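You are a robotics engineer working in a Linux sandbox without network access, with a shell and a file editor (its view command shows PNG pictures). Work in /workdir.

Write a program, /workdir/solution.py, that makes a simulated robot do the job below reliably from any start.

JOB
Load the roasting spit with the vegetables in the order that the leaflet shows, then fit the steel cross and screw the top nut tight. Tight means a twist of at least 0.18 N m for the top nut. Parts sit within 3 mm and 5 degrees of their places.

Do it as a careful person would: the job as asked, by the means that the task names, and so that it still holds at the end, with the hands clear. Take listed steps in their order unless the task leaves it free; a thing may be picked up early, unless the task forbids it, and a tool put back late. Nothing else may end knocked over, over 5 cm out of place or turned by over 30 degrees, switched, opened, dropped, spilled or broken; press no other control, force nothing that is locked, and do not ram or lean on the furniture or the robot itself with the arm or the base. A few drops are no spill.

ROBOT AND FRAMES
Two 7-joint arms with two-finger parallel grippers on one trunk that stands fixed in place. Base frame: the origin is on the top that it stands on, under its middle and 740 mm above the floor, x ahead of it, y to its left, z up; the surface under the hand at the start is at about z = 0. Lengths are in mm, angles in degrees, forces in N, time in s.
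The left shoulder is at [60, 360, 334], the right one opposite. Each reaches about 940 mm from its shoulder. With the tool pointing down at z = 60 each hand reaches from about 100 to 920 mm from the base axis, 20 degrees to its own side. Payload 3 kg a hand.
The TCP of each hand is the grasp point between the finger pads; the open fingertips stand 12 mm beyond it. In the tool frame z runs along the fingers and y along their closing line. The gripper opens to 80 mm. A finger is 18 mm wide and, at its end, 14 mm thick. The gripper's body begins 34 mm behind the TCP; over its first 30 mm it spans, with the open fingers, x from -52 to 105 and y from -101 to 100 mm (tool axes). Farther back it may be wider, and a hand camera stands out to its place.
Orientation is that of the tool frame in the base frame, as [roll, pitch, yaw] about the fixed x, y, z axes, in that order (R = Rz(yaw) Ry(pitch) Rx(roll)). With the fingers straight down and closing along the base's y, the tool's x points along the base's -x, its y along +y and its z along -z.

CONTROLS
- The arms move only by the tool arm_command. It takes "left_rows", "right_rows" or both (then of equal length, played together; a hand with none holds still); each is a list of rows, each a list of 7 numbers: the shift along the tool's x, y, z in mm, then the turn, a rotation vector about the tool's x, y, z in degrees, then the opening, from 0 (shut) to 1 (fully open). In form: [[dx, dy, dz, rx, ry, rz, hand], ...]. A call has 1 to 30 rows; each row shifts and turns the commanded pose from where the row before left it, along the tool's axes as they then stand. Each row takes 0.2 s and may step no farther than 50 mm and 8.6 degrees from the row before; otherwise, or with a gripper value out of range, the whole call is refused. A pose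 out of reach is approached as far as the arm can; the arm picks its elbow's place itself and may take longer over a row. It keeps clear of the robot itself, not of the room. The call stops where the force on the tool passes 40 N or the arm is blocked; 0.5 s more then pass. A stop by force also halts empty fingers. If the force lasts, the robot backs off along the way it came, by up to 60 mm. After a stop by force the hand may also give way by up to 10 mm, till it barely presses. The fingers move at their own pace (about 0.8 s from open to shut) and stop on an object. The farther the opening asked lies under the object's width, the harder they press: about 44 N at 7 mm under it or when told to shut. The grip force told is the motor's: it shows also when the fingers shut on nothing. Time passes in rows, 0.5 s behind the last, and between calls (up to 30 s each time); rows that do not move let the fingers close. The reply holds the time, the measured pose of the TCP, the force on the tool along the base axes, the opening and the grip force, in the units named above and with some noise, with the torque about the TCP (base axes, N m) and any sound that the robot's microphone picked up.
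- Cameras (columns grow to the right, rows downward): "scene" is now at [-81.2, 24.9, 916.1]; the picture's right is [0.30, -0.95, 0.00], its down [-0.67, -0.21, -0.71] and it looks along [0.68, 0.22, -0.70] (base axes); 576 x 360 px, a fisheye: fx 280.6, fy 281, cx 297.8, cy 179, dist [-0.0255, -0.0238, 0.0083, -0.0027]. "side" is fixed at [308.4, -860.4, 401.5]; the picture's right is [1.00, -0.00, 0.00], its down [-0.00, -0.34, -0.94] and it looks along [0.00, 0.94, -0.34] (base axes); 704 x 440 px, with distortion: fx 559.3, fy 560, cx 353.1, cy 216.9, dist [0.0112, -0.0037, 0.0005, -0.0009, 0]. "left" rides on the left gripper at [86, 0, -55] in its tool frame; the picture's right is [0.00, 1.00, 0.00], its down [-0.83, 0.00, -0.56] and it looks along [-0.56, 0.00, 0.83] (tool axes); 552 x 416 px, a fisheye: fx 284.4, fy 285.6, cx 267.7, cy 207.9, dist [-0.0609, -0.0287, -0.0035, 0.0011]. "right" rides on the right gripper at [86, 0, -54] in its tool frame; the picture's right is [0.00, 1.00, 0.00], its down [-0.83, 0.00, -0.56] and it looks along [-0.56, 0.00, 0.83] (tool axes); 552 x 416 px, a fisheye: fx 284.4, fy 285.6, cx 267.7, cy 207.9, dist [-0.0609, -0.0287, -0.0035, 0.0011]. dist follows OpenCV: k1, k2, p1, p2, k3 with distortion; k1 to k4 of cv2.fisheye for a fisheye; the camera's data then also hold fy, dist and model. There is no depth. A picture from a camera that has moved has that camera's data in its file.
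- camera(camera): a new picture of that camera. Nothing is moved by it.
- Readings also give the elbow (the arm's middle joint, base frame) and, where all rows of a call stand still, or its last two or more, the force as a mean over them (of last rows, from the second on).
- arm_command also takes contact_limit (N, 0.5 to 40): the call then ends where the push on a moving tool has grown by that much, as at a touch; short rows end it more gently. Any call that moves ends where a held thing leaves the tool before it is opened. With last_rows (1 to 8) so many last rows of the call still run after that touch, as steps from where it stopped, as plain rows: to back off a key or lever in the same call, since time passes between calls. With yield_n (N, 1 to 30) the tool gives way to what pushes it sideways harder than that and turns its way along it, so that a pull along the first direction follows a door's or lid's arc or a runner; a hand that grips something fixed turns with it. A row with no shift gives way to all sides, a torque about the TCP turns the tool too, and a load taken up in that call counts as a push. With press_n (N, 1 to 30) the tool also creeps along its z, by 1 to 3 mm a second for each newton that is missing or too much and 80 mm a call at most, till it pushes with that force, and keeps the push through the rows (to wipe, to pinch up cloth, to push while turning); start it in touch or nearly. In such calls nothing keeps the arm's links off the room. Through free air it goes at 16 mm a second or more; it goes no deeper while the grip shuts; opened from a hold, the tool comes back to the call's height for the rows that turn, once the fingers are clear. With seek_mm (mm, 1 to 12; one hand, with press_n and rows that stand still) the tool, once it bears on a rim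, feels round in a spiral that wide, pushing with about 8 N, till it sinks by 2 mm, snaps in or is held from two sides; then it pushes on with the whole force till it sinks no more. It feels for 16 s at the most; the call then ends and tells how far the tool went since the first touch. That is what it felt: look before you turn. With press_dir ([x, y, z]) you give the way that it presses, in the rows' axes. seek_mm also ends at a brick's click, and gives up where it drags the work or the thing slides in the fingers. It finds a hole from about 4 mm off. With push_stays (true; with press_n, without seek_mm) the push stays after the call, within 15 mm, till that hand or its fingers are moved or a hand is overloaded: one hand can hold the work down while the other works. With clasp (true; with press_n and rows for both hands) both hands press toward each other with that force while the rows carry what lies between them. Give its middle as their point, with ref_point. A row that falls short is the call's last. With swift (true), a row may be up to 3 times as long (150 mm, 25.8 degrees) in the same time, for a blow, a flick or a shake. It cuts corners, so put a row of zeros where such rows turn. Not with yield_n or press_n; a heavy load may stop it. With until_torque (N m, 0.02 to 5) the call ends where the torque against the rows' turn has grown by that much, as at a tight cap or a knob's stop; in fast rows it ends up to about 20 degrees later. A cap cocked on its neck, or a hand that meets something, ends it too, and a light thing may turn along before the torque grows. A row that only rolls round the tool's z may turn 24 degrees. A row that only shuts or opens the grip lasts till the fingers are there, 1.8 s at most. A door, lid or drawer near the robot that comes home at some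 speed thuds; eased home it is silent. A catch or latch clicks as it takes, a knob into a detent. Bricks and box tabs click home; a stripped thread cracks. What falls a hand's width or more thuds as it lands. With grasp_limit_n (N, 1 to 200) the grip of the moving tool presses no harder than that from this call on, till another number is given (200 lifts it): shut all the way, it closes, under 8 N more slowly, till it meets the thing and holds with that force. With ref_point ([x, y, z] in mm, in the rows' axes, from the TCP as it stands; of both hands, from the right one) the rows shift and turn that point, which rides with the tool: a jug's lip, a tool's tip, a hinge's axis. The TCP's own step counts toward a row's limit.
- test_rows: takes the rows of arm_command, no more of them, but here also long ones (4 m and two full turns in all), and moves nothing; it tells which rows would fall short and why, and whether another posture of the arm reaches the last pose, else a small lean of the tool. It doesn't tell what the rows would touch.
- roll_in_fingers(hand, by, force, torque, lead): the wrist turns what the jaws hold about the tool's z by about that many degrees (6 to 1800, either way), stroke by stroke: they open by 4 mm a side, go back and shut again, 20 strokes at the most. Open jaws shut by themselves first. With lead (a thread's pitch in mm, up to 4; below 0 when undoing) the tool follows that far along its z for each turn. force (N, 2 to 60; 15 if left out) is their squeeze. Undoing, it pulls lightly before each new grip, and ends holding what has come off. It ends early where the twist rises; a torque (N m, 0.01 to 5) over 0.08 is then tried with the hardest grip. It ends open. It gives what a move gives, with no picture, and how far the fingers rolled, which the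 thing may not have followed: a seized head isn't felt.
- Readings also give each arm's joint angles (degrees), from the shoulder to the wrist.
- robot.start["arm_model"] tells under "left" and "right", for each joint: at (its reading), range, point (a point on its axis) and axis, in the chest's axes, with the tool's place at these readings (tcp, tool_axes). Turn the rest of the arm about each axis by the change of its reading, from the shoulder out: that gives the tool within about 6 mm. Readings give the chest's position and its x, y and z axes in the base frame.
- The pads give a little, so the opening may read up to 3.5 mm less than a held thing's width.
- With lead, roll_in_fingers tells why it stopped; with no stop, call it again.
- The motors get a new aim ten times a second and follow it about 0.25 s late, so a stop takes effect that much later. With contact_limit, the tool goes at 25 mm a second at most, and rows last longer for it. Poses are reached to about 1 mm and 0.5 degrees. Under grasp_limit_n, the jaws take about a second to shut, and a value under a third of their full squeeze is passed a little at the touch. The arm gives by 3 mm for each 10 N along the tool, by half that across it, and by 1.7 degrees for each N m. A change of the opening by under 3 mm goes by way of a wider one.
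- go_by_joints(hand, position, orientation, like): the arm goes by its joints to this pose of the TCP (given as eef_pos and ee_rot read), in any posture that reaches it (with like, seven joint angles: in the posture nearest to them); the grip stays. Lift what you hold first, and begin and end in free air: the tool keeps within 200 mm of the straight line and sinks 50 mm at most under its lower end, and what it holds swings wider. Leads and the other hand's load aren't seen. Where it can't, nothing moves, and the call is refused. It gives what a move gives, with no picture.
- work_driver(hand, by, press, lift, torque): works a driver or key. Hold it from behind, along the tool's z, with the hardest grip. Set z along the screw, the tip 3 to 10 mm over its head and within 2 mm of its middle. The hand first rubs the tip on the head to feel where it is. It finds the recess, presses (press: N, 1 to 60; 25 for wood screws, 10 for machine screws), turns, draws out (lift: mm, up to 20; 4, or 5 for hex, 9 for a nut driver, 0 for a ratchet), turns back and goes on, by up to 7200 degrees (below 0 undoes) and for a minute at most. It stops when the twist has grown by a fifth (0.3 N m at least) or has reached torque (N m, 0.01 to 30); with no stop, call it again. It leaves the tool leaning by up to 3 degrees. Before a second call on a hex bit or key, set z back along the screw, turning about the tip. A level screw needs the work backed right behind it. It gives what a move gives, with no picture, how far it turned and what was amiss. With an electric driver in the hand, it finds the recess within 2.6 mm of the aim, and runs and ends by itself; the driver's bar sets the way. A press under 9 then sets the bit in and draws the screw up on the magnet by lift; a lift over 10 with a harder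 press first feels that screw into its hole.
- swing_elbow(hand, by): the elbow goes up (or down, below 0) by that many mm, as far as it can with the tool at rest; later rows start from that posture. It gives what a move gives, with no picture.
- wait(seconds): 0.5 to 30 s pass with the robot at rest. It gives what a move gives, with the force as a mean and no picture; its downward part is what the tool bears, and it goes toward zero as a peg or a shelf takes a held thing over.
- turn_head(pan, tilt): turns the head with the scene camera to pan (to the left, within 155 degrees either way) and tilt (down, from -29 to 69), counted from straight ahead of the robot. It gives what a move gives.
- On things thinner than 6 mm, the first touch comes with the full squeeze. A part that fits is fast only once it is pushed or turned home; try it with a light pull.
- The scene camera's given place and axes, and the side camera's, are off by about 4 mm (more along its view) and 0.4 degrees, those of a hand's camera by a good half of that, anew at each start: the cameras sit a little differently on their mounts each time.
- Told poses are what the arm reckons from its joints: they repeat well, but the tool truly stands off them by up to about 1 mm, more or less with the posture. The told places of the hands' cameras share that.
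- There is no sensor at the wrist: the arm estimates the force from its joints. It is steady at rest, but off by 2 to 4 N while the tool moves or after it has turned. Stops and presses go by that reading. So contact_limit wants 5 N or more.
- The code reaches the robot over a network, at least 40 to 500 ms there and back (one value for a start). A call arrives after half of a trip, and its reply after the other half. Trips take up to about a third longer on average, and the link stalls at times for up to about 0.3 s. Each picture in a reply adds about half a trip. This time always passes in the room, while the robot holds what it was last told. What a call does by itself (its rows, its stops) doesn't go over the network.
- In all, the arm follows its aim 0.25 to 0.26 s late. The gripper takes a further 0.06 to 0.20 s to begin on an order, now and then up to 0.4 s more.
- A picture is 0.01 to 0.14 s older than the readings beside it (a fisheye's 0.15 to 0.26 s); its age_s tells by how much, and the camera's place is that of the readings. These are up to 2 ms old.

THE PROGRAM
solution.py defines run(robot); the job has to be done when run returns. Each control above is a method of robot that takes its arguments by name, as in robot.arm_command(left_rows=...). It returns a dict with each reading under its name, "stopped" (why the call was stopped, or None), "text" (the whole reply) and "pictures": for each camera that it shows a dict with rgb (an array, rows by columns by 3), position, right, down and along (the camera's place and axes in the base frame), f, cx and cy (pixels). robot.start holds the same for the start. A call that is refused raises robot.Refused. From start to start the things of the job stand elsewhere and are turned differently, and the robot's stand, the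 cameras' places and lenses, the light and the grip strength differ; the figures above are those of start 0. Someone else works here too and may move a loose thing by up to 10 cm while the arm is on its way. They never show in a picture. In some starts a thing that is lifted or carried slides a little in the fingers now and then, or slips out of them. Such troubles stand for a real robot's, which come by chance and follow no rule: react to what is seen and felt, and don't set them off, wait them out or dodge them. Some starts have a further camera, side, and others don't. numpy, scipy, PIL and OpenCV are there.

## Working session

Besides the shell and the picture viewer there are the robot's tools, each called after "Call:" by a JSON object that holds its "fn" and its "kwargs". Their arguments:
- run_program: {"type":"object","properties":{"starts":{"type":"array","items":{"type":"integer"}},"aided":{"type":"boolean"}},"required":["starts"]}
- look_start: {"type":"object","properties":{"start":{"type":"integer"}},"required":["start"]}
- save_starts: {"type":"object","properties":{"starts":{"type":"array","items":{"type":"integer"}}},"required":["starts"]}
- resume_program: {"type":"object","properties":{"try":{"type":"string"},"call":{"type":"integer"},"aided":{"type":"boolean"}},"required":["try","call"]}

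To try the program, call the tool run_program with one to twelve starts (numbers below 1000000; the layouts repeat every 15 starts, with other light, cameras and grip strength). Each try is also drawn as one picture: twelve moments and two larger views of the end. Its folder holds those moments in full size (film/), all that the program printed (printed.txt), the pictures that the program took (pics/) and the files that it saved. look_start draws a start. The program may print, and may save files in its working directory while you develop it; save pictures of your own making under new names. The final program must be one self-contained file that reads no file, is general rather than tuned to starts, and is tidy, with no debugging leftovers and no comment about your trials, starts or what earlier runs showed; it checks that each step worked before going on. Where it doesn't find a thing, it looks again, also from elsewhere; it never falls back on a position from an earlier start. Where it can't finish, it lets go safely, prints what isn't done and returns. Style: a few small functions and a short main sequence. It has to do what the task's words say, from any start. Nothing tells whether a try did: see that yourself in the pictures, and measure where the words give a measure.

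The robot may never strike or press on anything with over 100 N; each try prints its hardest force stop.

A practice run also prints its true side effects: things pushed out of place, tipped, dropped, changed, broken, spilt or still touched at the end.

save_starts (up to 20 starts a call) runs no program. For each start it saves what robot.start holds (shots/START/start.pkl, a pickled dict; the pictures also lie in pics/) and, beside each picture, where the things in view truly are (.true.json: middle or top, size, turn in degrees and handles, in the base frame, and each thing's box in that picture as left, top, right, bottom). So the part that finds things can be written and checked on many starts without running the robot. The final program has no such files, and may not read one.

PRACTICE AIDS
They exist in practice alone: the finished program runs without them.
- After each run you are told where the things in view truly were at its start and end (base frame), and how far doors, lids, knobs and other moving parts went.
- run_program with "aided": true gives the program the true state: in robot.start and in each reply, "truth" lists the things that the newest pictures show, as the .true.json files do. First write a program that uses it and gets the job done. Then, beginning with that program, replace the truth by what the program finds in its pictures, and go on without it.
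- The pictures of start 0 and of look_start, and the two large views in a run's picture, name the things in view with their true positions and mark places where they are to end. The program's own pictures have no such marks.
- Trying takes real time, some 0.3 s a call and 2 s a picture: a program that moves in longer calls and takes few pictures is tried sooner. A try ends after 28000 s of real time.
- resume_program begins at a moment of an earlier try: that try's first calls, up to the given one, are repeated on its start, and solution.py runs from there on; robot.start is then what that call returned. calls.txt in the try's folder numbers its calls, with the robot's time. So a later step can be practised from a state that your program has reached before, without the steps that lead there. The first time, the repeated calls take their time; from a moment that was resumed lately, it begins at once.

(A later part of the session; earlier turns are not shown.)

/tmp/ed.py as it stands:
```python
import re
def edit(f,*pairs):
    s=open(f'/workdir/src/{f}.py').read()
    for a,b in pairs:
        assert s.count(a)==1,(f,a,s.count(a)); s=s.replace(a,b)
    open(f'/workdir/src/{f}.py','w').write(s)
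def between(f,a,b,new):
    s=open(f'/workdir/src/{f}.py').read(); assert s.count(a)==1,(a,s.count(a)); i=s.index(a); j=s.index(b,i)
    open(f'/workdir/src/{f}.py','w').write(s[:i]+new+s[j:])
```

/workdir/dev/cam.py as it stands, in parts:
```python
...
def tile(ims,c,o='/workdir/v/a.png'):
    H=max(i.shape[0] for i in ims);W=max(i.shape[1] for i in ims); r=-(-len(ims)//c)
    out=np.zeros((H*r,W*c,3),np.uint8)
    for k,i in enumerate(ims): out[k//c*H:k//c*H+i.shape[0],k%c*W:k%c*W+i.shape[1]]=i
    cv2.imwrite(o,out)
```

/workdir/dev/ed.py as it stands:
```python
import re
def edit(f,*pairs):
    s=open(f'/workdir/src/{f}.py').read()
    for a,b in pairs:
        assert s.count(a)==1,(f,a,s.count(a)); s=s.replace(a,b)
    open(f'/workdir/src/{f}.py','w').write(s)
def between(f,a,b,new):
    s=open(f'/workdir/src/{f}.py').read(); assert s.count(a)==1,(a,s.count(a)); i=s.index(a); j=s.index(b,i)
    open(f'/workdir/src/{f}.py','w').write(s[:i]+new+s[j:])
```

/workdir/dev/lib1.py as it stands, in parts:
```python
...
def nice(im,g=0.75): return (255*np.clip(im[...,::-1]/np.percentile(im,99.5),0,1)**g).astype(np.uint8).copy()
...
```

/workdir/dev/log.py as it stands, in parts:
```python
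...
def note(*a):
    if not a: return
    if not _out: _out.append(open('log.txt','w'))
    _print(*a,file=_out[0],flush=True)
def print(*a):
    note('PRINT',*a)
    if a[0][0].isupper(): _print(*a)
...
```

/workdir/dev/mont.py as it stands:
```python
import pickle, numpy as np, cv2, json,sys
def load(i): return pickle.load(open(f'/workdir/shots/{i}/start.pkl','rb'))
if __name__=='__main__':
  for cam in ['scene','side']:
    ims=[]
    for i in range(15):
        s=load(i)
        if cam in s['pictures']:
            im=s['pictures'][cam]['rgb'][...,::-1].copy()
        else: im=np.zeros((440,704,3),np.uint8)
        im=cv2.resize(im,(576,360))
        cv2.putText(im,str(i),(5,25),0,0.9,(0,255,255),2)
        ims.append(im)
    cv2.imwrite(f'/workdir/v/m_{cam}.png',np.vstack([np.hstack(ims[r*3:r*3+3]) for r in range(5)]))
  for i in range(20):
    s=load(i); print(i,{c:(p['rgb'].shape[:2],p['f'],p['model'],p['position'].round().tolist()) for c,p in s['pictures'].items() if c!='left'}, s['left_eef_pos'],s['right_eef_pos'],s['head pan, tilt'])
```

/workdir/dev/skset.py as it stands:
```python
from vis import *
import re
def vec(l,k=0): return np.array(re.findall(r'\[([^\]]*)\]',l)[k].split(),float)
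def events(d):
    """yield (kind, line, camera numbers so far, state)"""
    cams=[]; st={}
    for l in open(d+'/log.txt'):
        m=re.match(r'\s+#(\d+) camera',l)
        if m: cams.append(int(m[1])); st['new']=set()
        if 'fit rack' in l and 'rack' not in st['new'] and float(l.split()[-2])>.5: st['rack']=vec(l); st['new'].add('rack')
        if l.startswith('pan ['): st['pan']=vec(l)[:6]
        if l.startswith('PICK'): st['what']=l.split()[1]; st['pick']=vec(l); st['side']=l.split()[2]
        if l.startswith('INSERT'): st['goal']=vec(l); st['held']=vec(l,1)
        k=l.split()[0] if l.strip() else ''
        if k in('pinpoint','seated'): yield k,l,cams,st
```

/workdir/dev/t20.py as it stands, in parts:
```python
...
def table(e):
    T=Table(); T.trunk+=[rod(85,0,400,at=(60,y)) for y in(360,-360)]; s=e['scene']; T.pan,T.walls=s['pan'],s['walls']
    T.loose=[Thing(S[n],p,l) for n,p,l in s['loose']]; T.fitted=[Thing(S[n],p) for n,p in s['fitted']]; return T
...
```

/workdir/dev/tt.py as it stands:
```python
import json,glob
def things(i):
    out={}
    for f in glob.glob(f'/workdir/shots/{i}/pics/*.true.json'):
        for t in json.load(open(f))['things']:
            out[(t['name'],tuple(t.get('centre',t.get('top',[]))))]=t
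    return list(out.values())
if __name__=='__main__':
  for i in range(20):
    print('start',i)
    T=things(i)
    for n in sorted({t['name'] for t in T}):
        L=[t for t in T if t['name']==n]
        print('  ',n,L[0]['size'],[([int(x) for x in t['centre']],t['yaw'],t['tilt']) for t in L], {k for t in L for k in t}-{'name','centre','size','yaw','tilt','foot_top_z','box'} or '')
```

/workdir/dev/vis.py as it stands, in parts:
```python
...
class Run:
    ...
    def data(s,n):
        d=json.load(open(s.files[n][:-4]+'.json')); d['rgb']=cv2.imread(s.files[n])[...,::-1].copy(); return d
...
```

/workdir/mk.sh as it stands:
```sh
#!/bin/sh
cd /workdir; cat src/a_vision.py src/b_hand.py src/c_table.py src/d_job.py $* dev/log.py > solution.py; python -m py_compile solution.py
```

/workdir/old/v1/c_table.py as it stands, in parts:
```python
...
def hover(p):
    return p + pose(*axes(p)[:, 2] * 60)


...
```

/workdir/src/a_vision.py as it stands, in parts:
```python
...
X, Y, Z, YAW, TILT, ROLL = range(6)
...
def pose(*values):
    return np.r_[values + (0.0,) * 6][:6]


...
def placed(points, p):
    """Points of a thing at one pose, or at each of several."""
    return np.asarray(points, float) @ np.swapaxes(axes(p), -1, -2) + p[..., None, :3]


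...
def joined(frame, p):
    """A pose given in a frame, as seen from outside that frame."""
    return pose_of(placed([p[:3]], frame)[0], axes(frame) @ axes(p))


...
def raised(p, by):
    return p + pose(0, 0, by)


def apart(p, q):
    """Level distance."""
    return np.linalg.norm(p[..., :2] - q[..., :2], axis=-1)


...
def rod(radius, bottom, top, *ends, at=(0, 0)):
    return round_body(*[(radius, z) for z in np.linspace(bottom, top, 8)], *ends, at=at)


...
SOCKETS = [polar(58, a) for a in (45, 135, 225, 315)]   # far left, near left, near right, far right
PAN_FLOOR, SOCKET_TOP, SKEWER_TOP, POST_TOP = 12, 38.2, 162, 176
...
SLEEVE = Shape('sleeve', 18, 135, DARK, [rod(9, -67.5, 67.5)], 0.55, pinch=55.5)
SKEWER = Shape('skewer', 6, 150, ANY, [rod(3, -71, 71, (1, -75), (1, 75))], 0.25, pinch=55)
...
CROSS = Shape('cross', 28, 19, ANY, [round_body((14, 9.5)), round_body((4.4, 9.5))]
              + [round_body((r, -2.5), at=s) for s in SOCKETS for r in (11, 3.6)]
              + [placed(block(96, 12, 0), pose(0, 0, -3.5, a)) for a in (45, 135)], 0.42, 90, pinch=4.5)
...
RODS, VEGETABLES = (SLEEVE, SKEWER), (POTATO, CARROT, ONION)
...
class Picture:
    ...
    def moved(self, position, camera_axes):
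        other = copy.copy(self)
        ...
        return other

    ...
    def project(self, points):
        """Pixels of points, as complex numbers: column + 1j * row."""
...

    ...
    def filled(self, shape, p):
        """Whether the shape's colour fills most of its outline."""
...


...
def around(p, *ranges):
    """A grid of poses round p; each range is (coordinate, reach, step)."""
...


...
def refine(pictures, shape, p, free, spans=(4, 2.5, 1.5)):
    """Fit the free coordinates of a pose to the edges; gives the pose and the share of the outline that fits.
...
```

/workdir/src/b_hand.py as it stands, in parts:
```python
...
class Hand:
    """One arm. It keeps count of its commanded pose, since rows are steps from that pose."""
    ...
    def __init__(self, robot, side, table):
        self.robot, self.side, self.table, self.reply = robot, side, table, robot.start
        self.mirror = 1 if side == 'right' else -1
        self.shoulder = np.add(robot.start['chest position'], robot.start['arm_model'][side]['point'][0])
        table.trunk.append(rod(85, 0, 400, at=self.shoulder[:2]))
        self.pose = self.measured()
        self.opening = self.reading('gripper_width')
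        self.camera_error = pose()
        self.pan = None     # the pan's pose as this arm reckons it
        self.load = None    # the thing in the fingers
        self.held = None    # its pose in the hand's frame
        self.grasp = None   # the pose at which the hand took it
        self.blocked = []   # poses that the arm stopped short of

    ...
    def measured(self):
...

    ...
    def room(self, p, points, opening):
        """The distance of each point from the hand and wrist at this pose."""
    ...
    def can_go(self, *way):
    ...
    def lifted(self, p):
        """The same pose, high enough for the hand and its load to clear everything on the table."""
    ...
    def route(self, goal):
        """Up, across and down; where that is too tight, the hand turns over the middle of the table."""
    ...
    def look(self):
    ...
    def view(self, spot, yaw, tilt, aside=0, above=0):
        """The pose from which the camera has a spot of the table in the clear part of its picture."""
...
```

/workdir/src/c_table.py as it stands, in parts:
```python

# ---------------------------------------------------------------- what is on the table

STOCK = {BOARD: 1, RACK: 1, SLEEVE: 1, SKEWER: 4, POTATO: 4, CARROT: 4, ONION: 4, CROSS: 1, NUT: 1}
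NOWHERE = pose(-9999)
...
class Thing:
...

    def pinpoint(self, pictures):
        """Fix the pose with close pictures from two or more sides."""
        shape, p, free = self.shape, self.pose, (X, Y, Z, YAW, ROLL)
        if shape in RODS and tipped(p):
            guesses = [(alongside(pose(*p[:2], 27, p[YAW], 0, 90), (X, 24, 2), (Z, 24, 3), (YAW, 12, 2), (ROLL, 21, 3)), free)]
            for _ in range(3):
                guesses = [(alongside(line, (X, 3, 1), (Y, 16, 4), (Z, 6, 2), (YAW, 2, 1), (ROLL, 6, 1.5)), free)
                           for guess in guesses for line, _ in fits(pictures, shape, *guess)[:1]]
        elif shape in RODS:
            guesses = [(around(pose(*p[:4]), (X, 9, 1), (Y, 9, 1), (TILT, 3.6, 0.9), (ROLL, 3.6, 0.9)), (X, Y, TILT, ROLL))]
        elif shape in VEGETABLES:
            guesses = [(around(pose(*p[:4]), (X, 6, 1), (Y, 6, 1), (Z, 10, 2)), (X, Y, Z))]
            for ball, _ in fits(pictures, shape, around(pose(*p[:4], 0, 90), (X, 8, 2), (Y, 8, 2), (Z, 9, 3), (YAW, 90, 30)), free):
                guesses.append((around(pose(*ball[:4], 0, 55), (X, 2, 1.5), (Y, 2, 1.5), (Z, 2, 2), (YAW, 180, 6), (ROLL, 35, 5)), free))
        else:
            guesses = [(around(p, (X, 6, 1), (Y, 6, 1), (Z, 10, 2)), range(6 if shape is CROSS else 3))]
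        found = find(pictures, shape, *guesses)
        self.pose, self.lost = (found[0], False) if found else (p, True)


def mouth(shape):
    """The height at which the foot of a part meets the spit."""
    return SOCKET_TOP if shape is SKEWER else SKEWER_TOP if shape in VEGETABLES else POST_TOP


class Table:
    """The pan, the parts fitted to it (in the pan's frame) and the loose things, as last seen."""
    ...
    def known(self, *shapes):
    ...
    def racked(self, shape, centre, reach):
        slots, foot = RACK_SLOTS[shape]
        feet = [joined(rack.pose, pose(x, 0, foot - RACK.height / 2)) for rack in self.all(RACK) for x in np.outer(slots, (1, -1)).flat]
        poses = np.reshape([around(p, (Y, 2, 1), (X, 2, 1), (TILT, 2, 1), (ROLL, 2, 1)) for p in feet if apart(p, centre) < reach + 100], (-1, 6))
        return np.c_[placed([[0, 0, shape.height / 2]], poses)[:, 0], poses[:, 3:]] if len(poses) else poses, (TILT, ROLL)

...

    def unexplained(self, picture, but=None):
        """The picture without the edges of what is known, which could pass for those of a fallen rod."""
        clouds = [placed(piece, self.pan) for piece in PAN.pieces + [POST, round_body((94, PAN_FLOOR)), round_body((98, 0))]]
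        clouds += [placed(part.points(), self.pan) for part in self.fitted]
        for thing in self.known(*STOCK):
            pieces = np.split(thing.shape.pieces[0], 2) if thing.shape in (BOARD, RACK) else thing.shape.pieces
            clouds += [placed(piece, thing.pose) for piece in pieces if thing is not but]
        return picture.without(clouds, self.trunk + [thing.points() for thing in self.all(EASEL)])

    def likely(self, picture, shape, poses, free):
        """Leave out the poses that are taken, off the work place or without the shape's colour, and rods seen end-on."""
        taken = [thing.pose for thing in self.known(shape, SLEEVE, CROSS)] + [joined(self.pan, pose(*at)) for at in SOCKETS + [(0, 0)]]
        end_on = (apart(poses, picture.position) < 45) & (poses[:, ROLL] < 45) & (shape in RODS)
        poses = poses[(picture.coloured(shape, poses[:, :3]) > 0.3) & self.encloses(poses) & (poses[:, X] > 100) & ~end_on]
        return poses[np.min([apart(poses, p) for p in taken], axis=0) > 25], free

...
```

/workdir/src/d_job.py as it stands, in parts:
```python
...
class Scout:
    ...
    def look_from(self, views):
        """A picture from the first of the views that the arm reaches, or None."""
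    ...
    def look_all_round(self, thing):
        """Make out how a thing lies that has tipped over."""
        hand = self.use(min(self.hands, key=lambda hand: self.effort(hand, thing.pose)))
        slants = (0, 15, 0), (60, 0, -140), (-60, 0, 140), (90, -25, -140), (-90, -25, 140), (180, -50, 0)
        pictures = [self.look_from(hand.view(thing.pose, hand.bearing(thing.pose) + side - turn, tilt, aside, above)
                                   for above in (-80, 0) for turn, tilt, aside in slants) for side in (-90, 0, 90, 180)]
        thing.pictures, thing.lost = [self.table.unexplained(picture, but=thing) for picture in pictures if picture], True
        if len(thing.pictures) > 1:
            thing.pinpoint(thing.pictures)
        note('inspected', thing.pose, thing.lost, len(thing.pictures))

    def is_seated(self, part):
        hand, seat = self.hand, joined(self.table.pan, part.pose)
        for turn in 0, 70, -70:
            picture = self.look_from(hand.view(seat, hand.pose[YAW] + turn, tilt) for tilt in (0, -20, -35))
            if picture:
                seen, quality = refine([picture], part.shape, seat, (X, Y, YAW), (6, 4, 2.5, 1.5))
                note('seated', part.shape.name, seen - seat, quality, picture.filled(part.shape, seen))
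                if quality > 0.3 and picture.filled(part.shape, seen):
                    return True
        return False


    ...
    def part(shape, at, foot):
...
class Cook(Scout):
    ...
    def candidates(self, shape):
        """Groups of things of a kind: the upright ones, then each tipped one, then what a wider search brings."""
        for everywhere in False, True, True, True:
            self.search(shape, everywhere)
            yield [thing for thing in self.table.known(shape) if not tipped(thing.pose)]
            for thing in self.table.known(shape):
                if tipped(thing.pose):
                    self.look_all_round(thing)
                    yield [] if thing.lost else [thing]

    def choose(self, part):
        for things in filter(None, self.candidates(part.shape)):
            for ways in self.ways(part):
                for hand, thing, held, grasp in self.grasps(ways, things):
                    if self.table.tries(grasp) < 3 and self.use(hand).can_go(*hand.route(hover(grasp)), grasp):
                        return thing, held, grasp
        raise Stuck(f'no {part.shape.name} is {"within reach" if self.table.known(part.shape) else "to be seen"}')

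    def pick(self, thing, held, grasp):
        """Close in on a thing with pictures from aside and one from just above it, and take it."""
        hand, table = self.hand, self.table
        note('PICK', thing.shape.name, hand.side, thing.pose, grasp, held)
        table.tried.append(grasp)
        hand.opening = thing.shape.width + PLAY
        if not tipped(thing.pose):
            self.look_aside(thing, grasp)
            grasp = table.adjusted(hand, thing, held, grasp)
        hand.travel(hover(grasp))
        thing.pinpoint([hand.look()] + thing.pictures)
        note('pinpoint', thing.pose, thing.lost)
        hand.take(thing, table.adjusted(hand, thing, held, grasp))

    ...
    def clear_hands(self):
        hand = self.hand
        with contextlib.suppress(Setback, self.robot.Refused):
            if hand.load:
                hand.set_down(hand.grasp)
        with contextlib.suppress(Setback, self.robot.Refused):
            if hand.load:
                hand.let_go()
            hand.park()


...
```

```bash
cd /workdir/dev; cat > t34.py <<'E'
from vis import *
import re,types
for d in sorted(glob.glob('/workdir/runs/01[3-7]_*')):
    log=pickle.load(open(d+'/log.pkl','rb')); T=Table(); rb=types.SimpleNamespace(start=load(0)); H={s:Hand(rb,s,T) for s in('left','right')}; best={}
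    for n,name,kw,r in log:
        if name!='arm_command': continue
        h=H['left' if 'left_rows' in kw else 'right']; h.reply=r; p=h.measured()
        for o in H.values():
            line=np.c_[np.tile(o.shoulder[:2],(41,1)),np.arange(41)*10.]; rm=h.room(p,line,50); key=(h.side[0],o.side[0])
            if 'would meet' in r['text'] and rm.min()<150: print(' BLOCK',d[-11:],n,key,rm.min().round(),line[rm.argmin(),2],re.findall(r'would meet[^;]*',r['text'])[0])
            elif rm.min()<best.get(key,(120,))[0]: best[key]=(int(rm.min()),int(line[rm.argmin(),2]),n)
    if best: print(d[-11:],best)
E
python t34.py; awk '/PICK potato right \[ ?28[0-9]/{n++} n>=2' ../runs/017_start35/log.txt | grep -v '^   #\|^R \|fit \(board\|rack\|cross\|nut\)' | cut -c1-200 | tail -42
```

```text
013_start20 {('r', 'l'): (99, 280, 281)}
014_start13 {('r', 'l'): (92, 400, 505)}
014_start18 {('r', 'l'): (109, 400, 428), ('l', 'r'): (92, 280, 656)}
/014_start2 {('r', 'l'): (85, 400, 481)}
014_start21 {('r', 'l'): (102, 320, 394), ('l', 'r'): (109, 280, 519)}
014_start23 {('r', 'l'): (118, 400, 411)}
014_start26 {('r', 'l'): (106, 300, 428)}
014_start27 {('r', 'l'): (84, 300, 286), ('l', 'r'): (93, 340, 612)}
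/016_start0 {('l', 'r'): (102, 280, 146)}
/016_start1 {('l', 'r'): (100, 290, 117)}
/016_start3 {('l', 'r'): (91, 290, 168)}
/016_start4 {('l', 'r'): (106, 280, 209)}
017_start30 {('r', 'l'): (91, 300, 434), ('l', 'r'): (101, 290, 569)}
017_start31 {('r', 'l'): (88, 300, 261), ('l', 'r'): (100, 230, 551)}
017_start32 {('r', 'l'): (97, 280, 477)}
 BLOCK 017_start33 592 ('l', 'r') 83.0 140.0 would meet the other arm
 BLOCK 017_start33 593 ('l', 'r') 83.0 140.0 would meet the other arm
 BLOCK 017_start33 594 ('l', 'r') 83.0 140.0 would meet the other arm
 BLOCK 017_start33 595 ('l', 'r') 83.0 140.0 would meet the other arm
 BLOCK 017_start33 596 ('l', 'r') 83.0 140.0 would meet the other arm
 BLOCK 017_start33 597 ('l', 'r') 83.0 140.0 would meet the other arm
 BLOCK 017_start33 598 ('l', 'r') 83.0 140.0 would meet the other arm
017_start33 {('r', 'l'): (111, 400, 420), ('l', 'r'): (83, 70, 590)}
017_start34 {('r', 'l'): (104, 280, 393), ('l', 'r'): (86, 370, 496)}
017_start35 {('r', 'l'): (102, 280, 244)}
017_start36 {('r', 'l'): (92, 400, 450), ('l', 'r'): (110, 290, 532)}
017_start38 {('r', 'l'): (118, 400, 124), ('l', 'l'): (103, 390, 201)}
017_start40 {('r', 'l'): (103, 300, 416)}
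017_start41 {('r', 'l'): (93, 270, 403), ('l', 'r'): (114, 400, 572)}
PICK potato right [284.5 397.4  27.    0.3   0.    0. ] [284.  396.5  31.9 240.3 -12.    0. ] [-0.  0. -5.  0. 12.  0.]
      fit potato 1 [284.3 396.2  27.    0.1   0.    0. ] 0.6 True
      fit potato 2 [284.8 396.5  27.9   0.1   0.    0. ] 0.59 True
pinpoint [284.8 396.5  27.9   0.1   0.    0. ] False
load [-0.4  0.  -4.7  0.  12.   0. ]
INSERT potato right [397.8  13.4 133.   34.7 -12.    0. ] [-0.4  0.  -4.7  0.  12.   0. ]
held potato [-0.4  0.  -4.7  0.  12.   0. ] [-1.  0.  0.  0.  1.  0.] 0.592293944847849 False
pan check [0.3 0.4 0.  0.  0.  0. ] 0.6548361293223297
seated potato [-0.8 -1.1  0.  -0.7  0.   0. ] 0.5945193449973167 True
PICK onion left [433.3 391.   25.   -0.3   0.    0. ] [433.3 391.   30.  -15.3   0.    0. ] [ 0.  0. -5.  0.  0.  0.]
      fit onion 1 [432.7 391.5  25.   -0.    0.    0. ] 0.84 True
      fit onion 2 [431.7 390.7  28.7  -1.    0.   82.9] 0.42 True
      fit onion 2 [432.3 391.2  26.3  -0.    0.    0. ] 0.64 True
      fit onion 2 [432.2 391.7  28.3 143.3   0.   36.8] 0.58 True
pinpoint [432.3 391.2  26.3  -0.    0.    0. ] False
load [ 0.9  0.  -5.3  0.   0.2  0. ]
INSERT onion left [315.4  27.6 133.  -55.1  -0.2   0. ] [ 0.9  0.  -5.3  0.   0.2  0. ]
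held onion [ 0.9  0.  -5.3  0.   0.2  0. ] [-1.  0.  1.  0.  2.  0.] 0.5555408748260682 False
pan check [0.2 0.1 0.  0.  0.  0. ] 0.525070159880322
seated onion [-1.5 -0.1  0.  -0.4  0.   0. ] 0.657382170650157 True
      fit potato 3 [ 287.9  172.1   29.4 -143.5    0.    88.6] 0.31 True
      fit potato 3 [288.1 172.5  27.8 -59.1   0.    0. ] 0.37 True
      fit potato 3 [288.9 173.   28.3 -57.4   0.   60.6] 0.64 True
inspected [288.9 173.   28.3 -57.4   0.   60.6] False 3
PICK potato right [288.9 173.   28.3 -57.4   0.   60.6] [286.2 171.2  32.1 212.6 -40.6  -0. ] [  0.   0.  -5.  -0. -20.  -0.]
      fit potato 4 [ 287.3  171.6   29.5 -115.1    0.    96.8] 0.32 True
      fit potato 4 [287.3 172.1  27.3 -57.4   0.    0. ] 0.32 True
      fit potato 4 [287.9 172.9  28.7 -55.7   0.   59.7] 0.62 True
pinpoint [287.9 172.9  28.7 -55.7   0.   59.7] False
load [  0.4   0.   -4.9   0.  -19.8   0. ]
INSERT potato right [300.  -55.  133.   49.7  19.8   0. ] [  0.4   0.   -4.9   0.  -19.8   0. ]
held potato [  0.4   0.   -4.9   0.  -19.8   0. ] [ 1.  0. -2.  0.  5.  0.] 0.5288883597519416 False
pan check [-0.8 -0.1  0.   0.   0.   0. ] 0.5486373713818014
seated potato [ 0.7  1.5  0.  -0.7  0.   0. ] 0.5217497387578847 True
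PRINT Stopped: no onion is within reach. Not fitted: onion, cross, nut
```

```bash
cd /workdir/dev; awk '/onion: it slipped/{n++} n>=1' ../runs/017_start35/log.txt | grep 'fit onion\|camera\|PICK' | grep -v False | cut -c1-110 | awk '/camera/{c=$1;next} {print c,$0}' | grep -v 'onion 2' | head -50; tail -12 ../runs/017_start35/log.txt | cut -c1-200
```

```text
#193       fit onion 1 [434.  238.9  25.   -0.3   0.    0. ] 0.84 True
#193       fit onion 1 [439.2 315.   25.   -0.    0.    0. ] 0.89 True
#193       fit onion 1 [432.7 391.4  25.   -0.2   0.    0. ] 0.64 True
#193       fit onion 1 [434.6 177.8  25.   -0.1   0.    0. ] 0.5 True
#193       fit onion 1 [439.2 313.5  28.  -44.7   0.   90. ] 0.56 True
#193       fit onion 1 [434.1 237.5  28.   44.8   0.   90. ] 0.51 True
#193       fit onion 1 [434.5 177.2  28.  -14.9   0.   90. ] 0.7 True
#193       fit onion 1 [432.2 389.4  28.  -74.1   0.   90. ] 0.45 True
#193 PICK onion left [434.  238.9  25.   -0.3   0.    0. ] [434.  238.9  30.  -45.3   0.    0. ] [ 0.  0. -5.  0.  
#197       fit onion 1 [434.1 239.5  25.   -0.4   0.    0. ] 0.73 True
#197       fit onion 1 [439.3 314.9  25.   -1.1   0.    0. ] 0.69 True
#197       fit onion 1 [437.8 191.7  25.   -0.5   0.    0. ] 0.54 True
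#197       fit onion 1 [434.9 176.4  28.   43.2   0.   90. ] 0.47 True
#197       fit onion 1 [439.7 315.8  28.  -13.7   0.   90. ] 0.61 True
#197       fit onion 1 [435.5 242.5  28.  -72.7   0.   90. ] 0.48 True
#218 PICK potato right [292.6 168.   27.    0.    0.    0. ] [292.6 168.   32.  135.    0.    0. ] [ 0.  0. -5.  0.
#241       fit onion 1 [439.2 177.3  25.    0.2   0.    0. ] 0.39 True
#241       fit onion 1 [407.2  -2.5  29.   -0.3   0.    0. ] 0.53 True
#241 PICK potato right [286.4 245.   27.    0.2   0.    0. ] [286.4 245.   32.   45.2   0.    0. ] [ 0.  0. -5.  0.
#264 PICK onion left [439.3 314.9  25.   -1.1   0.    0. ] [439.3 314.9  30.  -46.1   0.    0. ] [ 0.  0. -5.  0.  
#272       fit onion 1 [433.  390.9  25.   -0.9   0.    0. ] 0.82 True
#272       fit onion 1 [439.5 315.6  25.   -0.6   0.    0. ] 0.67 True
#295 PICK potato right [291.5 320.9  27.    0.2   0.    0. ] [291.5 320.9  32.  135.2   0.    0. ] [ 0.  0. -5.  0.
#326 PICK carrot right [367.1 166.4  22.   -0.1   0.    0. ] [367.1 166.4  27.  134.9   0.    0. ] [ 0.  0. -5.  0.
#348 PICK carrot right [360.  242.8  22.    0.1   0.    0. ] [360.  242.8  27.   90.1   0.    0. ] [ 0.  0. -5.  0.
#371 PICK carrot right [365.8 319.3  22.   -0.4   0.    0. ] [365.8 319.3  27.   89.6   0.    0. ] [ 0.  0. -5.  0.
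#376       fit onion 1 [432.6 390.8  25.   -0.2   0.    0. ] 0.66 True
#376       fit onion 1 [435.2 191.7  25.   -0.2   0.    0. ] 0.37 True
#395 PICK carrot left [359.  393.9  22.   -0.1   0.    0. ] [360.  393.6  26.9 -15.1 -12.    0. ] [-0.  0. -5.  0. 
#405       fit onion 1 [433.3 391.   25.   -0.3   0.    0. ] 0.7 True
#430 PICK potato right [284.5 397.4  27.    0.3   0.    0. ] [284.  396.5  31.9 240.3 -12.    0. ] [-0.  0. -5.  0.
#464 PICK onion left [433.3 391.   25.   -0.3   0.    0. ] [433.3 391.   30.  -15.3   0.    0. ] [ 0.  0. -5.  0.  
#474       fit onion 1 [432.7 391.5  25.   -0.    0.    0. ] 0.84 True
#510 PICK potato right [288.9 173.   28.3 -57.4   0.   60.6] [286.2 171.2  32.1 212.6 -40.6  -0. ] [  0.   0.  -5. 
   #534 856s/1307 arm_ r  [300.2, -54.0, 134.2] [-180.0, 19.7, -130.4] F [-0.9, -0.5, 0.5] Mz 0.03 w 53.3 0.1 q [36, -3, 18, 169, 6, -6, -1]
   #535 857s/1309 arm_ r  [287.4, -70.0, 190.7] [-180.0, 19.7, -130.4] F [0.3, -0.6, 0.5] Mz -0.01 w 53.3 0.1 q [49, -21, 3, 173, 1, 8, 2]
   #536 858s/1310 arm_ r  [287.5, -70.2, 225.5] [-180.0, 19.7, -130.4] F [0.5, -0.2, 0.1] Mz 0.12 w 53.3 0.1 q [50, -28, 3, 172, 1, 17, 2]
   #537 test_rows right every row is in reach
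   #538 860s/1312 arm_ r  [287.6, -69.9, 225.6] [179.9, -0.1, -130.3] F [-2.6, 1.3, -0.2] Mz 0.07 w 53.3 0.2 q [50, -22, 2, 159, 2, 43, 1]
   #539 camera {'camera': 'right'}
seated potato [ 0.7  1.5  0.  -0.7  0.   0. ] 0.5217497387578847 True
PRINT Stopped: no onion is within reach. Not fitted: onion, cross, nut
   #540 875s/1338 arm_ r  [384.2, -136.5, 394.3] [-179.9, 6.7, -146.6] F [1.2, -0.2, 1.3] Mz 0.09 w 53.3 0.1 q [38, -34, -3, 144, -2, 64, 3]
   #541 876s/1340 arm_ r  [462.2, -235.2, 561.7] [179.9, 13.3, -163.6] F [0.8, -0.3, -1.1] Mz -0.02 w 53.3 0.1 q [30, -32, -9, 119, -6, 79, 6]
   #542 878s/1342 arm_ r  [509.7, -361.0, 729.8] [179.8, 20.0, 179.8] F [0.3, 0.8, 0.3] Mz -0.01 w 53.3 0.0 q [23, -19, -16, 83, -8, 95, 5]
   #543 880s/1343 go_b r {'hand': 'right', 'position': [509.7, -361.0, 729.8], 'orientation': [179.8, 20.0, 179.8], 'like': [7.099999999999994, np.float64(-18.26397222282806), 0, 83.4, -7.5, 94.9, 5.3
```

```bash
cd /workdir/dev && python - <<'E'
from ed import *
s=open('../src/c_table.py').read()
i=s.index("\n    def pinpoint(self, pictures):"); j=s.index("\n\ndef mouth")
body=s[i:j]; s=s[:i]+s[j:]
body=body.replace("def pinpoint(self, pictures)","def pinpoint(self, thing, pictures)").replace("Fix the pose with","Fix the pose of a thing with").replace("self.shape, self.pose,","thing.shape, thing.pose,").replace("self.pose, self.lost","thing.pose, thing.lost")
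body=body.replace("""        elif shape in RODS:
            guesses = [(around(pose(*p[:4]), (X, 9, 1), (Y, 9, 1), (TILT, 3.6, 0.9), (ROLL, 3.6, 0.9)), (X, Y, TILT, ROLL))]
""","""        elif shape is SKEWER:
            guesses = [(self.racked(shape, p, 10)[0], (X, Y, TILT, ROLL))]
        elif shape is SLEEVE:
            guesses = [(around(pose(*p[:4]), (X, 9, 1), (Y, 9, 1), (TILT, 2, 1), (ROLL, 2, 1)), (X, Y, TILT, ROLL))]
""")
s=s.replace("\n    def unexplained(self",body+"\n    def unexplained(self")
open('../src/c_table.py','w').write(s)
edit('c_table',("if apart(p, centre) < reach + 100]","if apart(p, centre) < 2 * reach]"),
("""        taken = [thing.pose for thing in self.known(shape, SLEEVE, CROSS)] + [joined(self.pan, pose(*at)) for at in SOCKETS + [(0, 0)]]
""","""        taken = [thing.pose for thing in self.known(shape, SLEEVE, CROSS)] + [joined(self.pan, pose(*at)) for at in SOCKETS + [(0, 0)]]
        for sight in (joined(self.pan, part.pose)[:3] - picture.position for part in self.fitted if part.shape is shape):
            taken.append(picture.position + sight * (PAN_FLOOR + shape.height / 2 - picture.position[Z]) / sight[Z])
"""),
("Leave out the poses that are taken, off the work place or without the shape's colour, and rods seen end-on.","Leave out the poses that are taken, hidden, off the work place or without the shape's colour, and rods seen end-on."))
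edit('b_hand',("rod(85, 0, 400, at=self.shoulder[:2])","rod(92, 0, 400, at=self.shoulder[:2])"))
edit('d_job',("thing.pinpoint(thing.pictures)","self.table.pinpoint(thing, thing.pictures)"),
("thing.pinpoint([hand.look()] + thing.pictures)","table.pinpoint(thing, [hand.look()] + thing.pictures)"),
("can_go(*hand.route(hover(grasp)), grasp)","can_go(*hand.route(hover(grasp)), grasp, hand.lifted(grasp))"),
("""                    yield [] if thing.lost else [thing]
""","""                    yield [] if thing.lost else [thing]
                thing.lost = True
"""),
("""f'no {part.shape.name} is {"within reach" if self.table.known(part.shape) else "to be seen"}'""","""f'no {part.shape.name} is to be found within reach'"""),
("""        with contextlib.suppress(Setback, self.robot.Refused):
            if hand.load:
                hand.set_down""","""        with contextlib.suppress(Setback, Stuck, self.robot.Refused):
            if hand.load:
                hand.set_down"""),
("""        with contextlib.suppress(Setback, self.robot.Refused):
            if hand.load:
                hand.let_go""","""        with contextlib.suppress(Setback, Stuck, self.robot.Refused):
            if hand.load:
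                hand.let_go"""))
between('d_job',"    def is_seated(","\n\n# ------",'''    def is_seated(self, part):
        """Whether a part shows at its place; a thin skewer has to show from two sides."""
        hand, seat, needed = self.hand, joined(self.table.pan, part.pose), 2 if part.shape is SKEWER else 1
        for yaw in hand.pose[YAW] + [0, 60, -60, 30]:
            picture = needed and self.look_from(hand.view(seat, yaw, tilt) for tilt in (0, -20, -35))
            if picture:
                seen, quality = refine([picture], part.shape, seat, (X, Y, YAW), (6, 4, 2.5, 1.5))
                note('seated', part.shape.name, seen - seat, quality, picture.filled(part.shape, seen))
                needed -= quality > 0.32 and picture.filled(part.shape, seen)
        return not needed
''')
E
cd ..; ./mk.sh; export OMP_NUM_THREADS=1; (timeout 560 python dev/fake.py 3 7 14 > /tmp/f1 2>&1 &  SLIP=2,8,12 SEED=3 timeout 560 python dev/fake.py 5 6 > /tmp/f2 2>&1; wait); cat /tmp/f1 /tmp/f2; cat dev/cov.sh
```

```text
Done: the spit is loaded and its nut is tight.
layout 3 clock 640 lifts 20 cpu 97
Done: the spit is loaded and its nut is tight.
layout 7 clock 710 lifts 22 cpu 98
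Done: the spit is loaded and its nut is tight.
layout 14 clock 624 lifts 20 cpu 89
   drop skewer [ 321.  -215.2    3.   -24.9    0.    90. ]
   drop onion [443.1 188.9  28.  288.5   0.   90. ]
   drop potato [306.7 258.9  28.  155.9   0.   90. ]
Done: the spit is loaded and its nut is tight.
layout 5 clock 794 lifts 23 cpu 176
   drop skewer [ 322.6 -192.     3.   -24.9    0.    90. ]
   drop onion [407.1 380.9  28.  288.5   0.   90. ]
   drop potato [229.8 300.9  28.  155.9   0.   90. ]
Done: the spit is loaded and its nut is tight.
layout 6 clock 840 lifts 24 cpu 171
export OMP_NUM_THREADS=1; (python cover.py $1 $2 $4 & python cover.py $1 $3 $4; wait); python -c "
import cv2,numpy as np; cv2.imwrite('/workdir/v/a.png',np.hstack([cv2.imread(f'/tmp/cov{k}.png') for k in ($2,$3)]))"
```

```bash
cd /workdir; for d in runs/017_*; do grep 'leant\|stopped in' $d/log.txt | sed "s|^|${d: -2}|" | sed 's/F \[.*\] Mz.* w / w /' | cut -c1-260; done
```

```text
30   #553 803s/1326 arm_ l {'contact_limit': 9} [281.9, -11.8, 193.0] [-179.9, -12.1, 89.3]  w 27.8 29.1 q [53, -2, 8, 141, -7, 51, -25] stopped in row 8 (left hand): the force on the tool changed by as much as was asked; the commanded pose now lies on the row
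30   #554 804s/1329 arm_ l {'contact_limit': 9} [282.1, -12.6, 192.4] [-179.9, -12.1, 89.3]  w 27.8 28.5 q [53, -1, 8, 141, -7, 51, -25] stopped in row 3 (left hand): the force on the tool changed by as much as was asked; the commanded pose now lies on the row
30   #555 808s/1343 arm_ l {'press_n': 8, 'press_dir': [-0.20961856290382175, 0.001706552818814655, 0.9777817475099504], 'seek_mm': 4} [281.7, -9.8, 165.9] [-180.0, -11.8, 89.3]  w 27.8 29.0 q [53, 1, 8, 143, -8, 46, -24] the left tool went since the first tou
30   #581 843s/1398 arm_ l {'contact_limit': 9} [281.8, -10.1, 192.2] [179.9, 0.1, 104.2]  w 32.6 29.0 q [50, -6, 10, 150, 2, 37, -18] stopped in row 8 (left hand): the force on the tool changed by as much as was asked; the commanded pose now lies on the row's
32   #516 722s/1172 arm_ l  [398.9, -24.3, 225.1] [179.8, -0.4, 138.5]  w 0.0 25.5 q [35, 2, 13, 133, -1, 45, 8] heard: thud stopped in row 7 (left hand): the held thing left the tool; the commanded pose is now the measured one
32   #574 793s/1294 arm_ l {'contact_limit': 9} [341.4, -22.4, 195.8] [-180.0, 36.8, 92.1]  w 27.6 35.0 q [56, -3, 0, 149, 85, 19, -112] stopped in row 8 (left hand): the force on the tool changed by as much as was asked; the commanded pose now lies on the row
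32   #575 794s/1298 arm_ l {'contact_limit': 9} [341.4, -22.8, 195.6] [-180.0, 36.8, 92.1]  w 27.6 35.3 q [56, -3, 0, 149, 85, 19, -112] stopped in row 3 (left hand): the force on the tool changed by as much as was asked; the commanded pose now lies on the row
32   #576 799s/1316 arm_ l {'press_n': 8, 'press_dir': [0.5990235985155858, 1.6653345369377348e-16, 0.8007313709487334], 'seek_mm': 6} [341.5, -19.2, 166.3] [179.8, 37.2, 92.0]  w 27.6 34.4 q [56, 2, 0, 148, 96, 19, -123] the left tool went since the first tou
33   #545 897s/1339 arm_ l  [192.5, -212.0, 225.1] [179.8, -0.1, 65.6]  w 0.0 34.3 q [72, 14, 5, 117, -2, 49, -36] stopped in row 6 (left hand): the held thing left the tool; the commanded pose is now the measured one
35   #189 304s/451 arm_ l  [440.5, 163.7, 225.1] [-179.8, 0.0, 149.7]  w 0.0 21.4 q [21, -11, 7, 149, 2, 42, -5] stopped in row 6 (left hand): the held thing left the tool; the commanded pose is now the measured one
35   #237 381s/554 arm_ r  [292.4, 168.6, 225.5] [179.9, 0.0, -45.0]  w 0.0 23.6 q [60, 12, 6, 119, -2, 49, -68] stopped in row 6 (right hand): the held thing left the tool; the commanded pose is now the measured one
36   #517 850s/1309 arm_ l {'contact_limit': 9} [322.7, -34.4, 192.2] [-179.8, -12.1, 93.3]  w 27.6 36.4 q [60, 5, -2, 133, -7, 53, -24] stopped in row 8 (left hand): the force on the tool changed by as much as was asked; the commanded pose now lies on the row
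36   #518 852s/1313 arm_ l {'contact_limit': 9} [322.8, -34.5, 191.8] [-179.8, -12.1, 93.3]  w 27.6 36.1 q [60, 5, -2, 133, -7, 53, -24] stopped in row 2 (left hand): the force on the tool changed by as much as was asked; the commanded pose now lies on the row
36   #519 859s/1342 arm_ l {'press_n': 8, 'press_dir': [-0.20961856290382172, 0.0034131004391733527, 0.9777772797685209], 'seek_mm': 4} [322.0, -33.6, 166.0] [179.9, -11.7, 92.9]  w 27.6 35.9 q [60, 7, -2, 135, -7, 48, -24] the left tool went since the first t
37   #125 193s/281 arm_ r  [428.3, 24.5, 328.8] [-179.8, 0.0, -87.6]  w 0.0 27.4 q [51, -2, -4, 122, 0, 60, -46] stopped in row 6 (right hand): the held thing left the tool; the commanded pose is now the measured one
37   #220 356s/528 arm_ l {'contact_limit': 9} [359.9, 219.7, 119.7] [179.6, -64.1, 132.4]  w 5.0 38.5 q [15, 27, 18, 125, -18, 94, -1] stopped in row 14 (left hand): the force on the tool changed by as much as was asked; the commanded pose now lies on the row
37   #298 472s/777 arm_ l {'contact_limit': 9} [431.5, 179.5, 24.6] [179.9, -11.8, 119.7]  w 35.2 37.7 q [27, 22, -1, 145, -16, 24, -19] stopped in row 17 (left hand): the force on the tool changed by as much as was asked; the commanded pose now lies on the ro
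37   #683 1051s/1637 arm_ l  [370.0, 497.7, 225.1] [179.8, 0.6, 179.5]  w 0.0 29.7 q [-26, -28, 2, 164, 2, 43, -26] stopped in row 6 (left hand): the held thing left the tool; the commanded pose is now the measured one
37   #749 1172s/1804 arm_ l {'contact_limit': 9} [344.8, 97.0, 25.9] [163.0, 27.1, 175.3]  w 57.5 0.4 q [96, 28, -46, 150, -66, 13, 119] stopped in row 12 (left hand): the force on the tool changed by as much as was asked; the commanded pose now lies on the ro
37   #811 1264s/1953 arm_ r {'contact_limit': 9} [317.4, 264.0, 192.5] [-180.0, -0.1, -92.3]  w 32.5 38.2 q [65, 30, 3, 97, -2, 53, -19] stopped in row 8 (right hand): the force on the tool changed by as much as was asked; the commanded pose now lies on the ro
38   #75 133s/198 arm_ r {'contact_limit': 9} [278.1, 269.5, 223.1] [179.9, 0.0, -83.9]  w 17.1 33.8 q [68, 27, 3, 98, -2, 56, -24] stopped in row 29 (right hand): the force on the tool changed by as much as was asked; the commanded pose now lies on the row's 
38   #258 420s/668 arm_ l {'contact_limit': 9} [361.9, 128.4, 25.8] [-179.8, 0.0, 149.6]  w 35.7 31.6 q [32, 18, 3, 157, -9, 5, 14] stopped in row 17 (left hand): the force on the tool changed by as much as was asked; the commanded pose now lies on the row's l
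38   #422 688s/1096 arm_ l {'contact_limit': 9} [334.6, 100.0, 21.4] [-179.9, -0.1, 150.2]  w 31.8 33.7 q [40, 19, 2, 157, -6, 4, 18] stopped in row 16 (left hand): the force on the tool changed by as much as was asked; the commanded pose now lies on the row's
38   #531 861s/1335 arm_ l  [178.2, 555.5, 225.1] [179.9, -23.9, -135.7]  w 0.0 23.1 q [-54, -35, -2, 166, -6, 72, -8] stopped in row 6 (left hand): the held thing left the tool; the commanded pose is now the measured one
39   #504 713s/1157 arm_ l  [257.8, 356.2, 245.0] [179.8, -40.1, 161.7]  w 0.0 14.7 q [3, -30, 6, 161, -5, 88, -10] heard: thud stopped in row 9 (left hand): the held thing left the tool; the commanded pose is now the measured one
39   #526 744s/1199 arm_ r  [224.6, 409.5, 225.4] [-179.9, 20.3, -30.0]  w 0.0 10.3 q [62, 50, 19, 63, 6, 63, -78] heard: thud stopped in row 6 (right hand): the held thing left the tool; the commanded pose is now the measured one
40   #577 810s/1306 arm_ l {'contact_limit': 9} [385.1, 91.0, 22.2] [-179.9, 19.9, 75.3]  w 32.8 30.5 q [40, 23, 2, 144, 77, 17, -138] stopped in row 16 (left hand): the force on the tool changed by as much as was asked; the commanded pose now lies on the row'
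```

```bash
cd /workdir/dev; cat > ends.py <<'E'
from skset import *
ims=[]
for d in sorted(glob.glob('/workdir/runs/%s_*'%sys.argv[1])):
    r=Run(d); last=None
    for k,l,cams,st in events(d):
        if k=='seated': last=(cams[-1],st['pan'],l.split()[1])
    pic=r.pic(last[0]); c=pic.project(raised(last[1],140)[:3]); x,y=int(c.real),int(c.imag)
    im=np.pad(nice(pic.data['rgb']),((150,150),(150,150),(0,0)))[y+20:y+260,x:x+300]; im=cv2.resize(im,(420,336),interpolation=cv2.INTER_CUBIC); cv2.putText(im,d.split('start')[1]+' '+last[2],(5,20),0,.7,(0,255,0),2); ims.append(im)
tile(ims,4)
E
python ends.py 017
```

```text
(no output)
```

View /workdir/v/a.png

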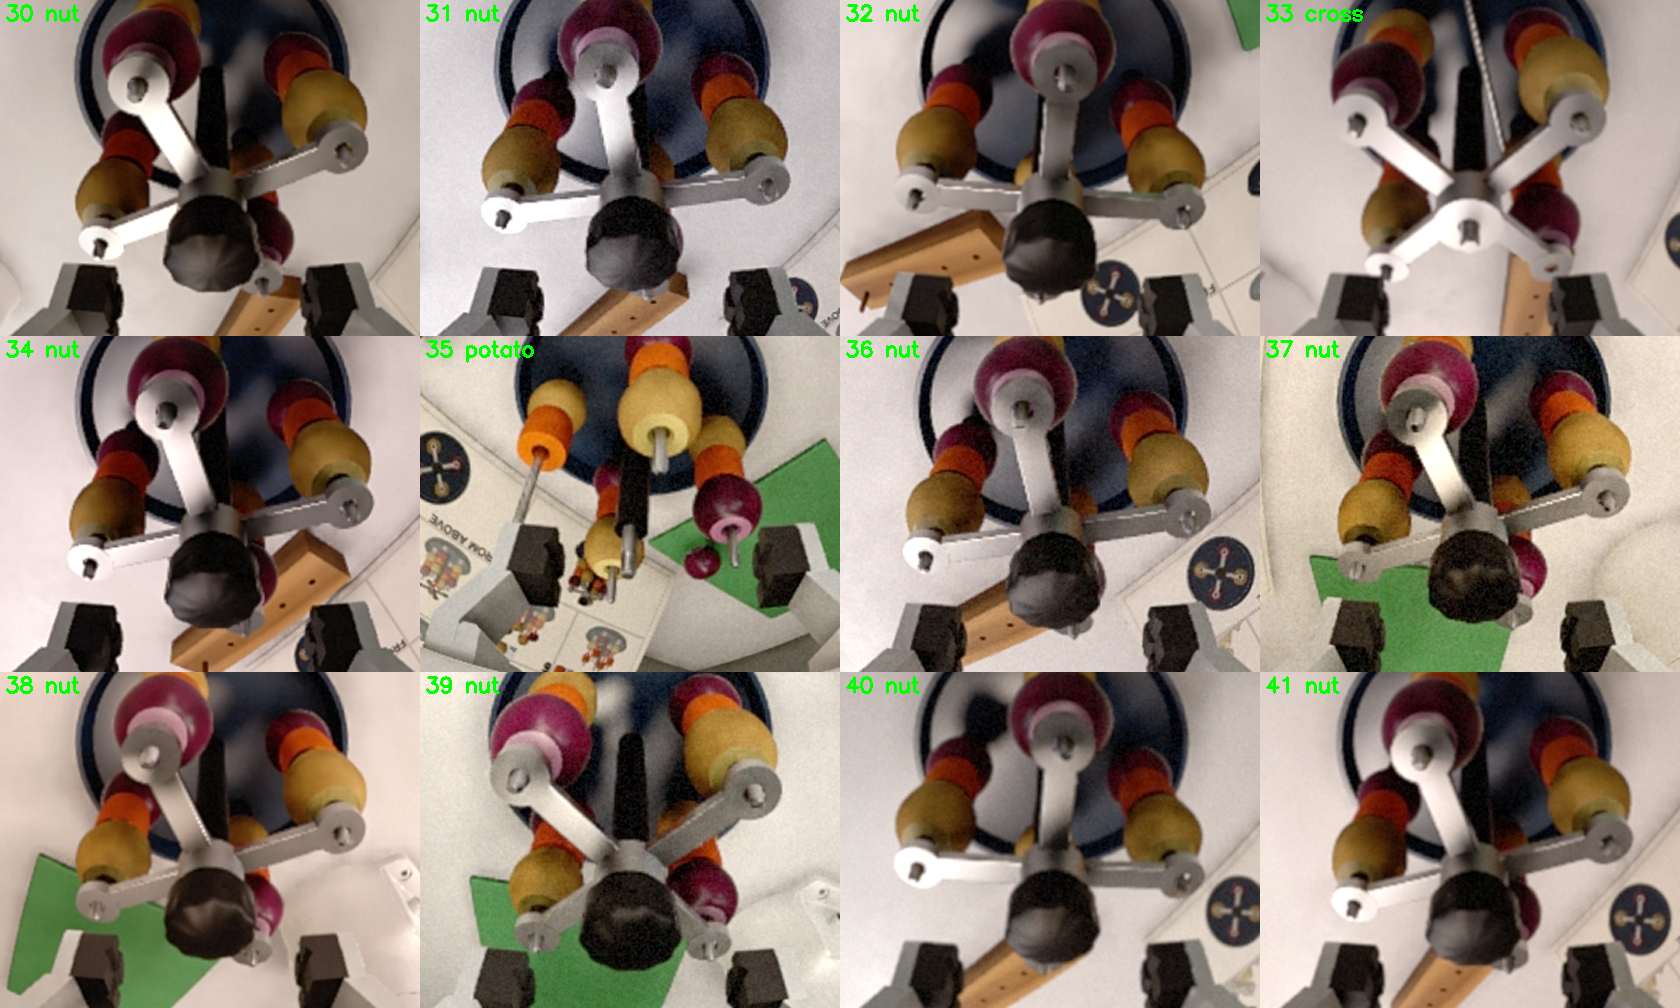

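```bash
cd /workdir/dev; cat > leaf2.py <<'E'
from skset import *
ims=[]
for d in ['017_start%d'%k for k in range(30,42)]+['014_start27','014_start28']:
    r=Run(d); L=[vec(l) for l in open(r.d+'/log.txt') if 'fit leaflet' in l][0]
    u,v=np.meshgrid(np.linspace(214,-214,420),np.linspace(151,-151,296)); pts=placed(np.c_[v.ravel(),u.ravel(),0*u.ravel()],L); best=None
    base=r.pic(r.ns[3])
    for n,k in r.looks.items():
        p=base.moved(k['position'],k['axes']); px=p.project(pts[::500]); oc=(px-complex(*p.centre))/p.focal[0]
        s=np.mean((px.imag>0)&(oc.imag<.26)&(abs(oc)<.9))**3*cv2.contourArea(cv2.convexHull(np.float32(np.c_[px.real,px.imag])))
        if not best or s>best[0]: best=(s,n)
    p=r.pic(best[1]); px=p.project(pts).reshape(u.shape); im=cv2.remap(nice(p.data['rgb']),np.float32(px.real),np.float32(px.imag),cv2.INTER_CUBIC); cv2.putText(im,d[-2:],(380,20),0,.7,(0,160,0),2); ims.append(im)
tile(ims,4)
E
python leaf2.py
```

```text
(no output)
```

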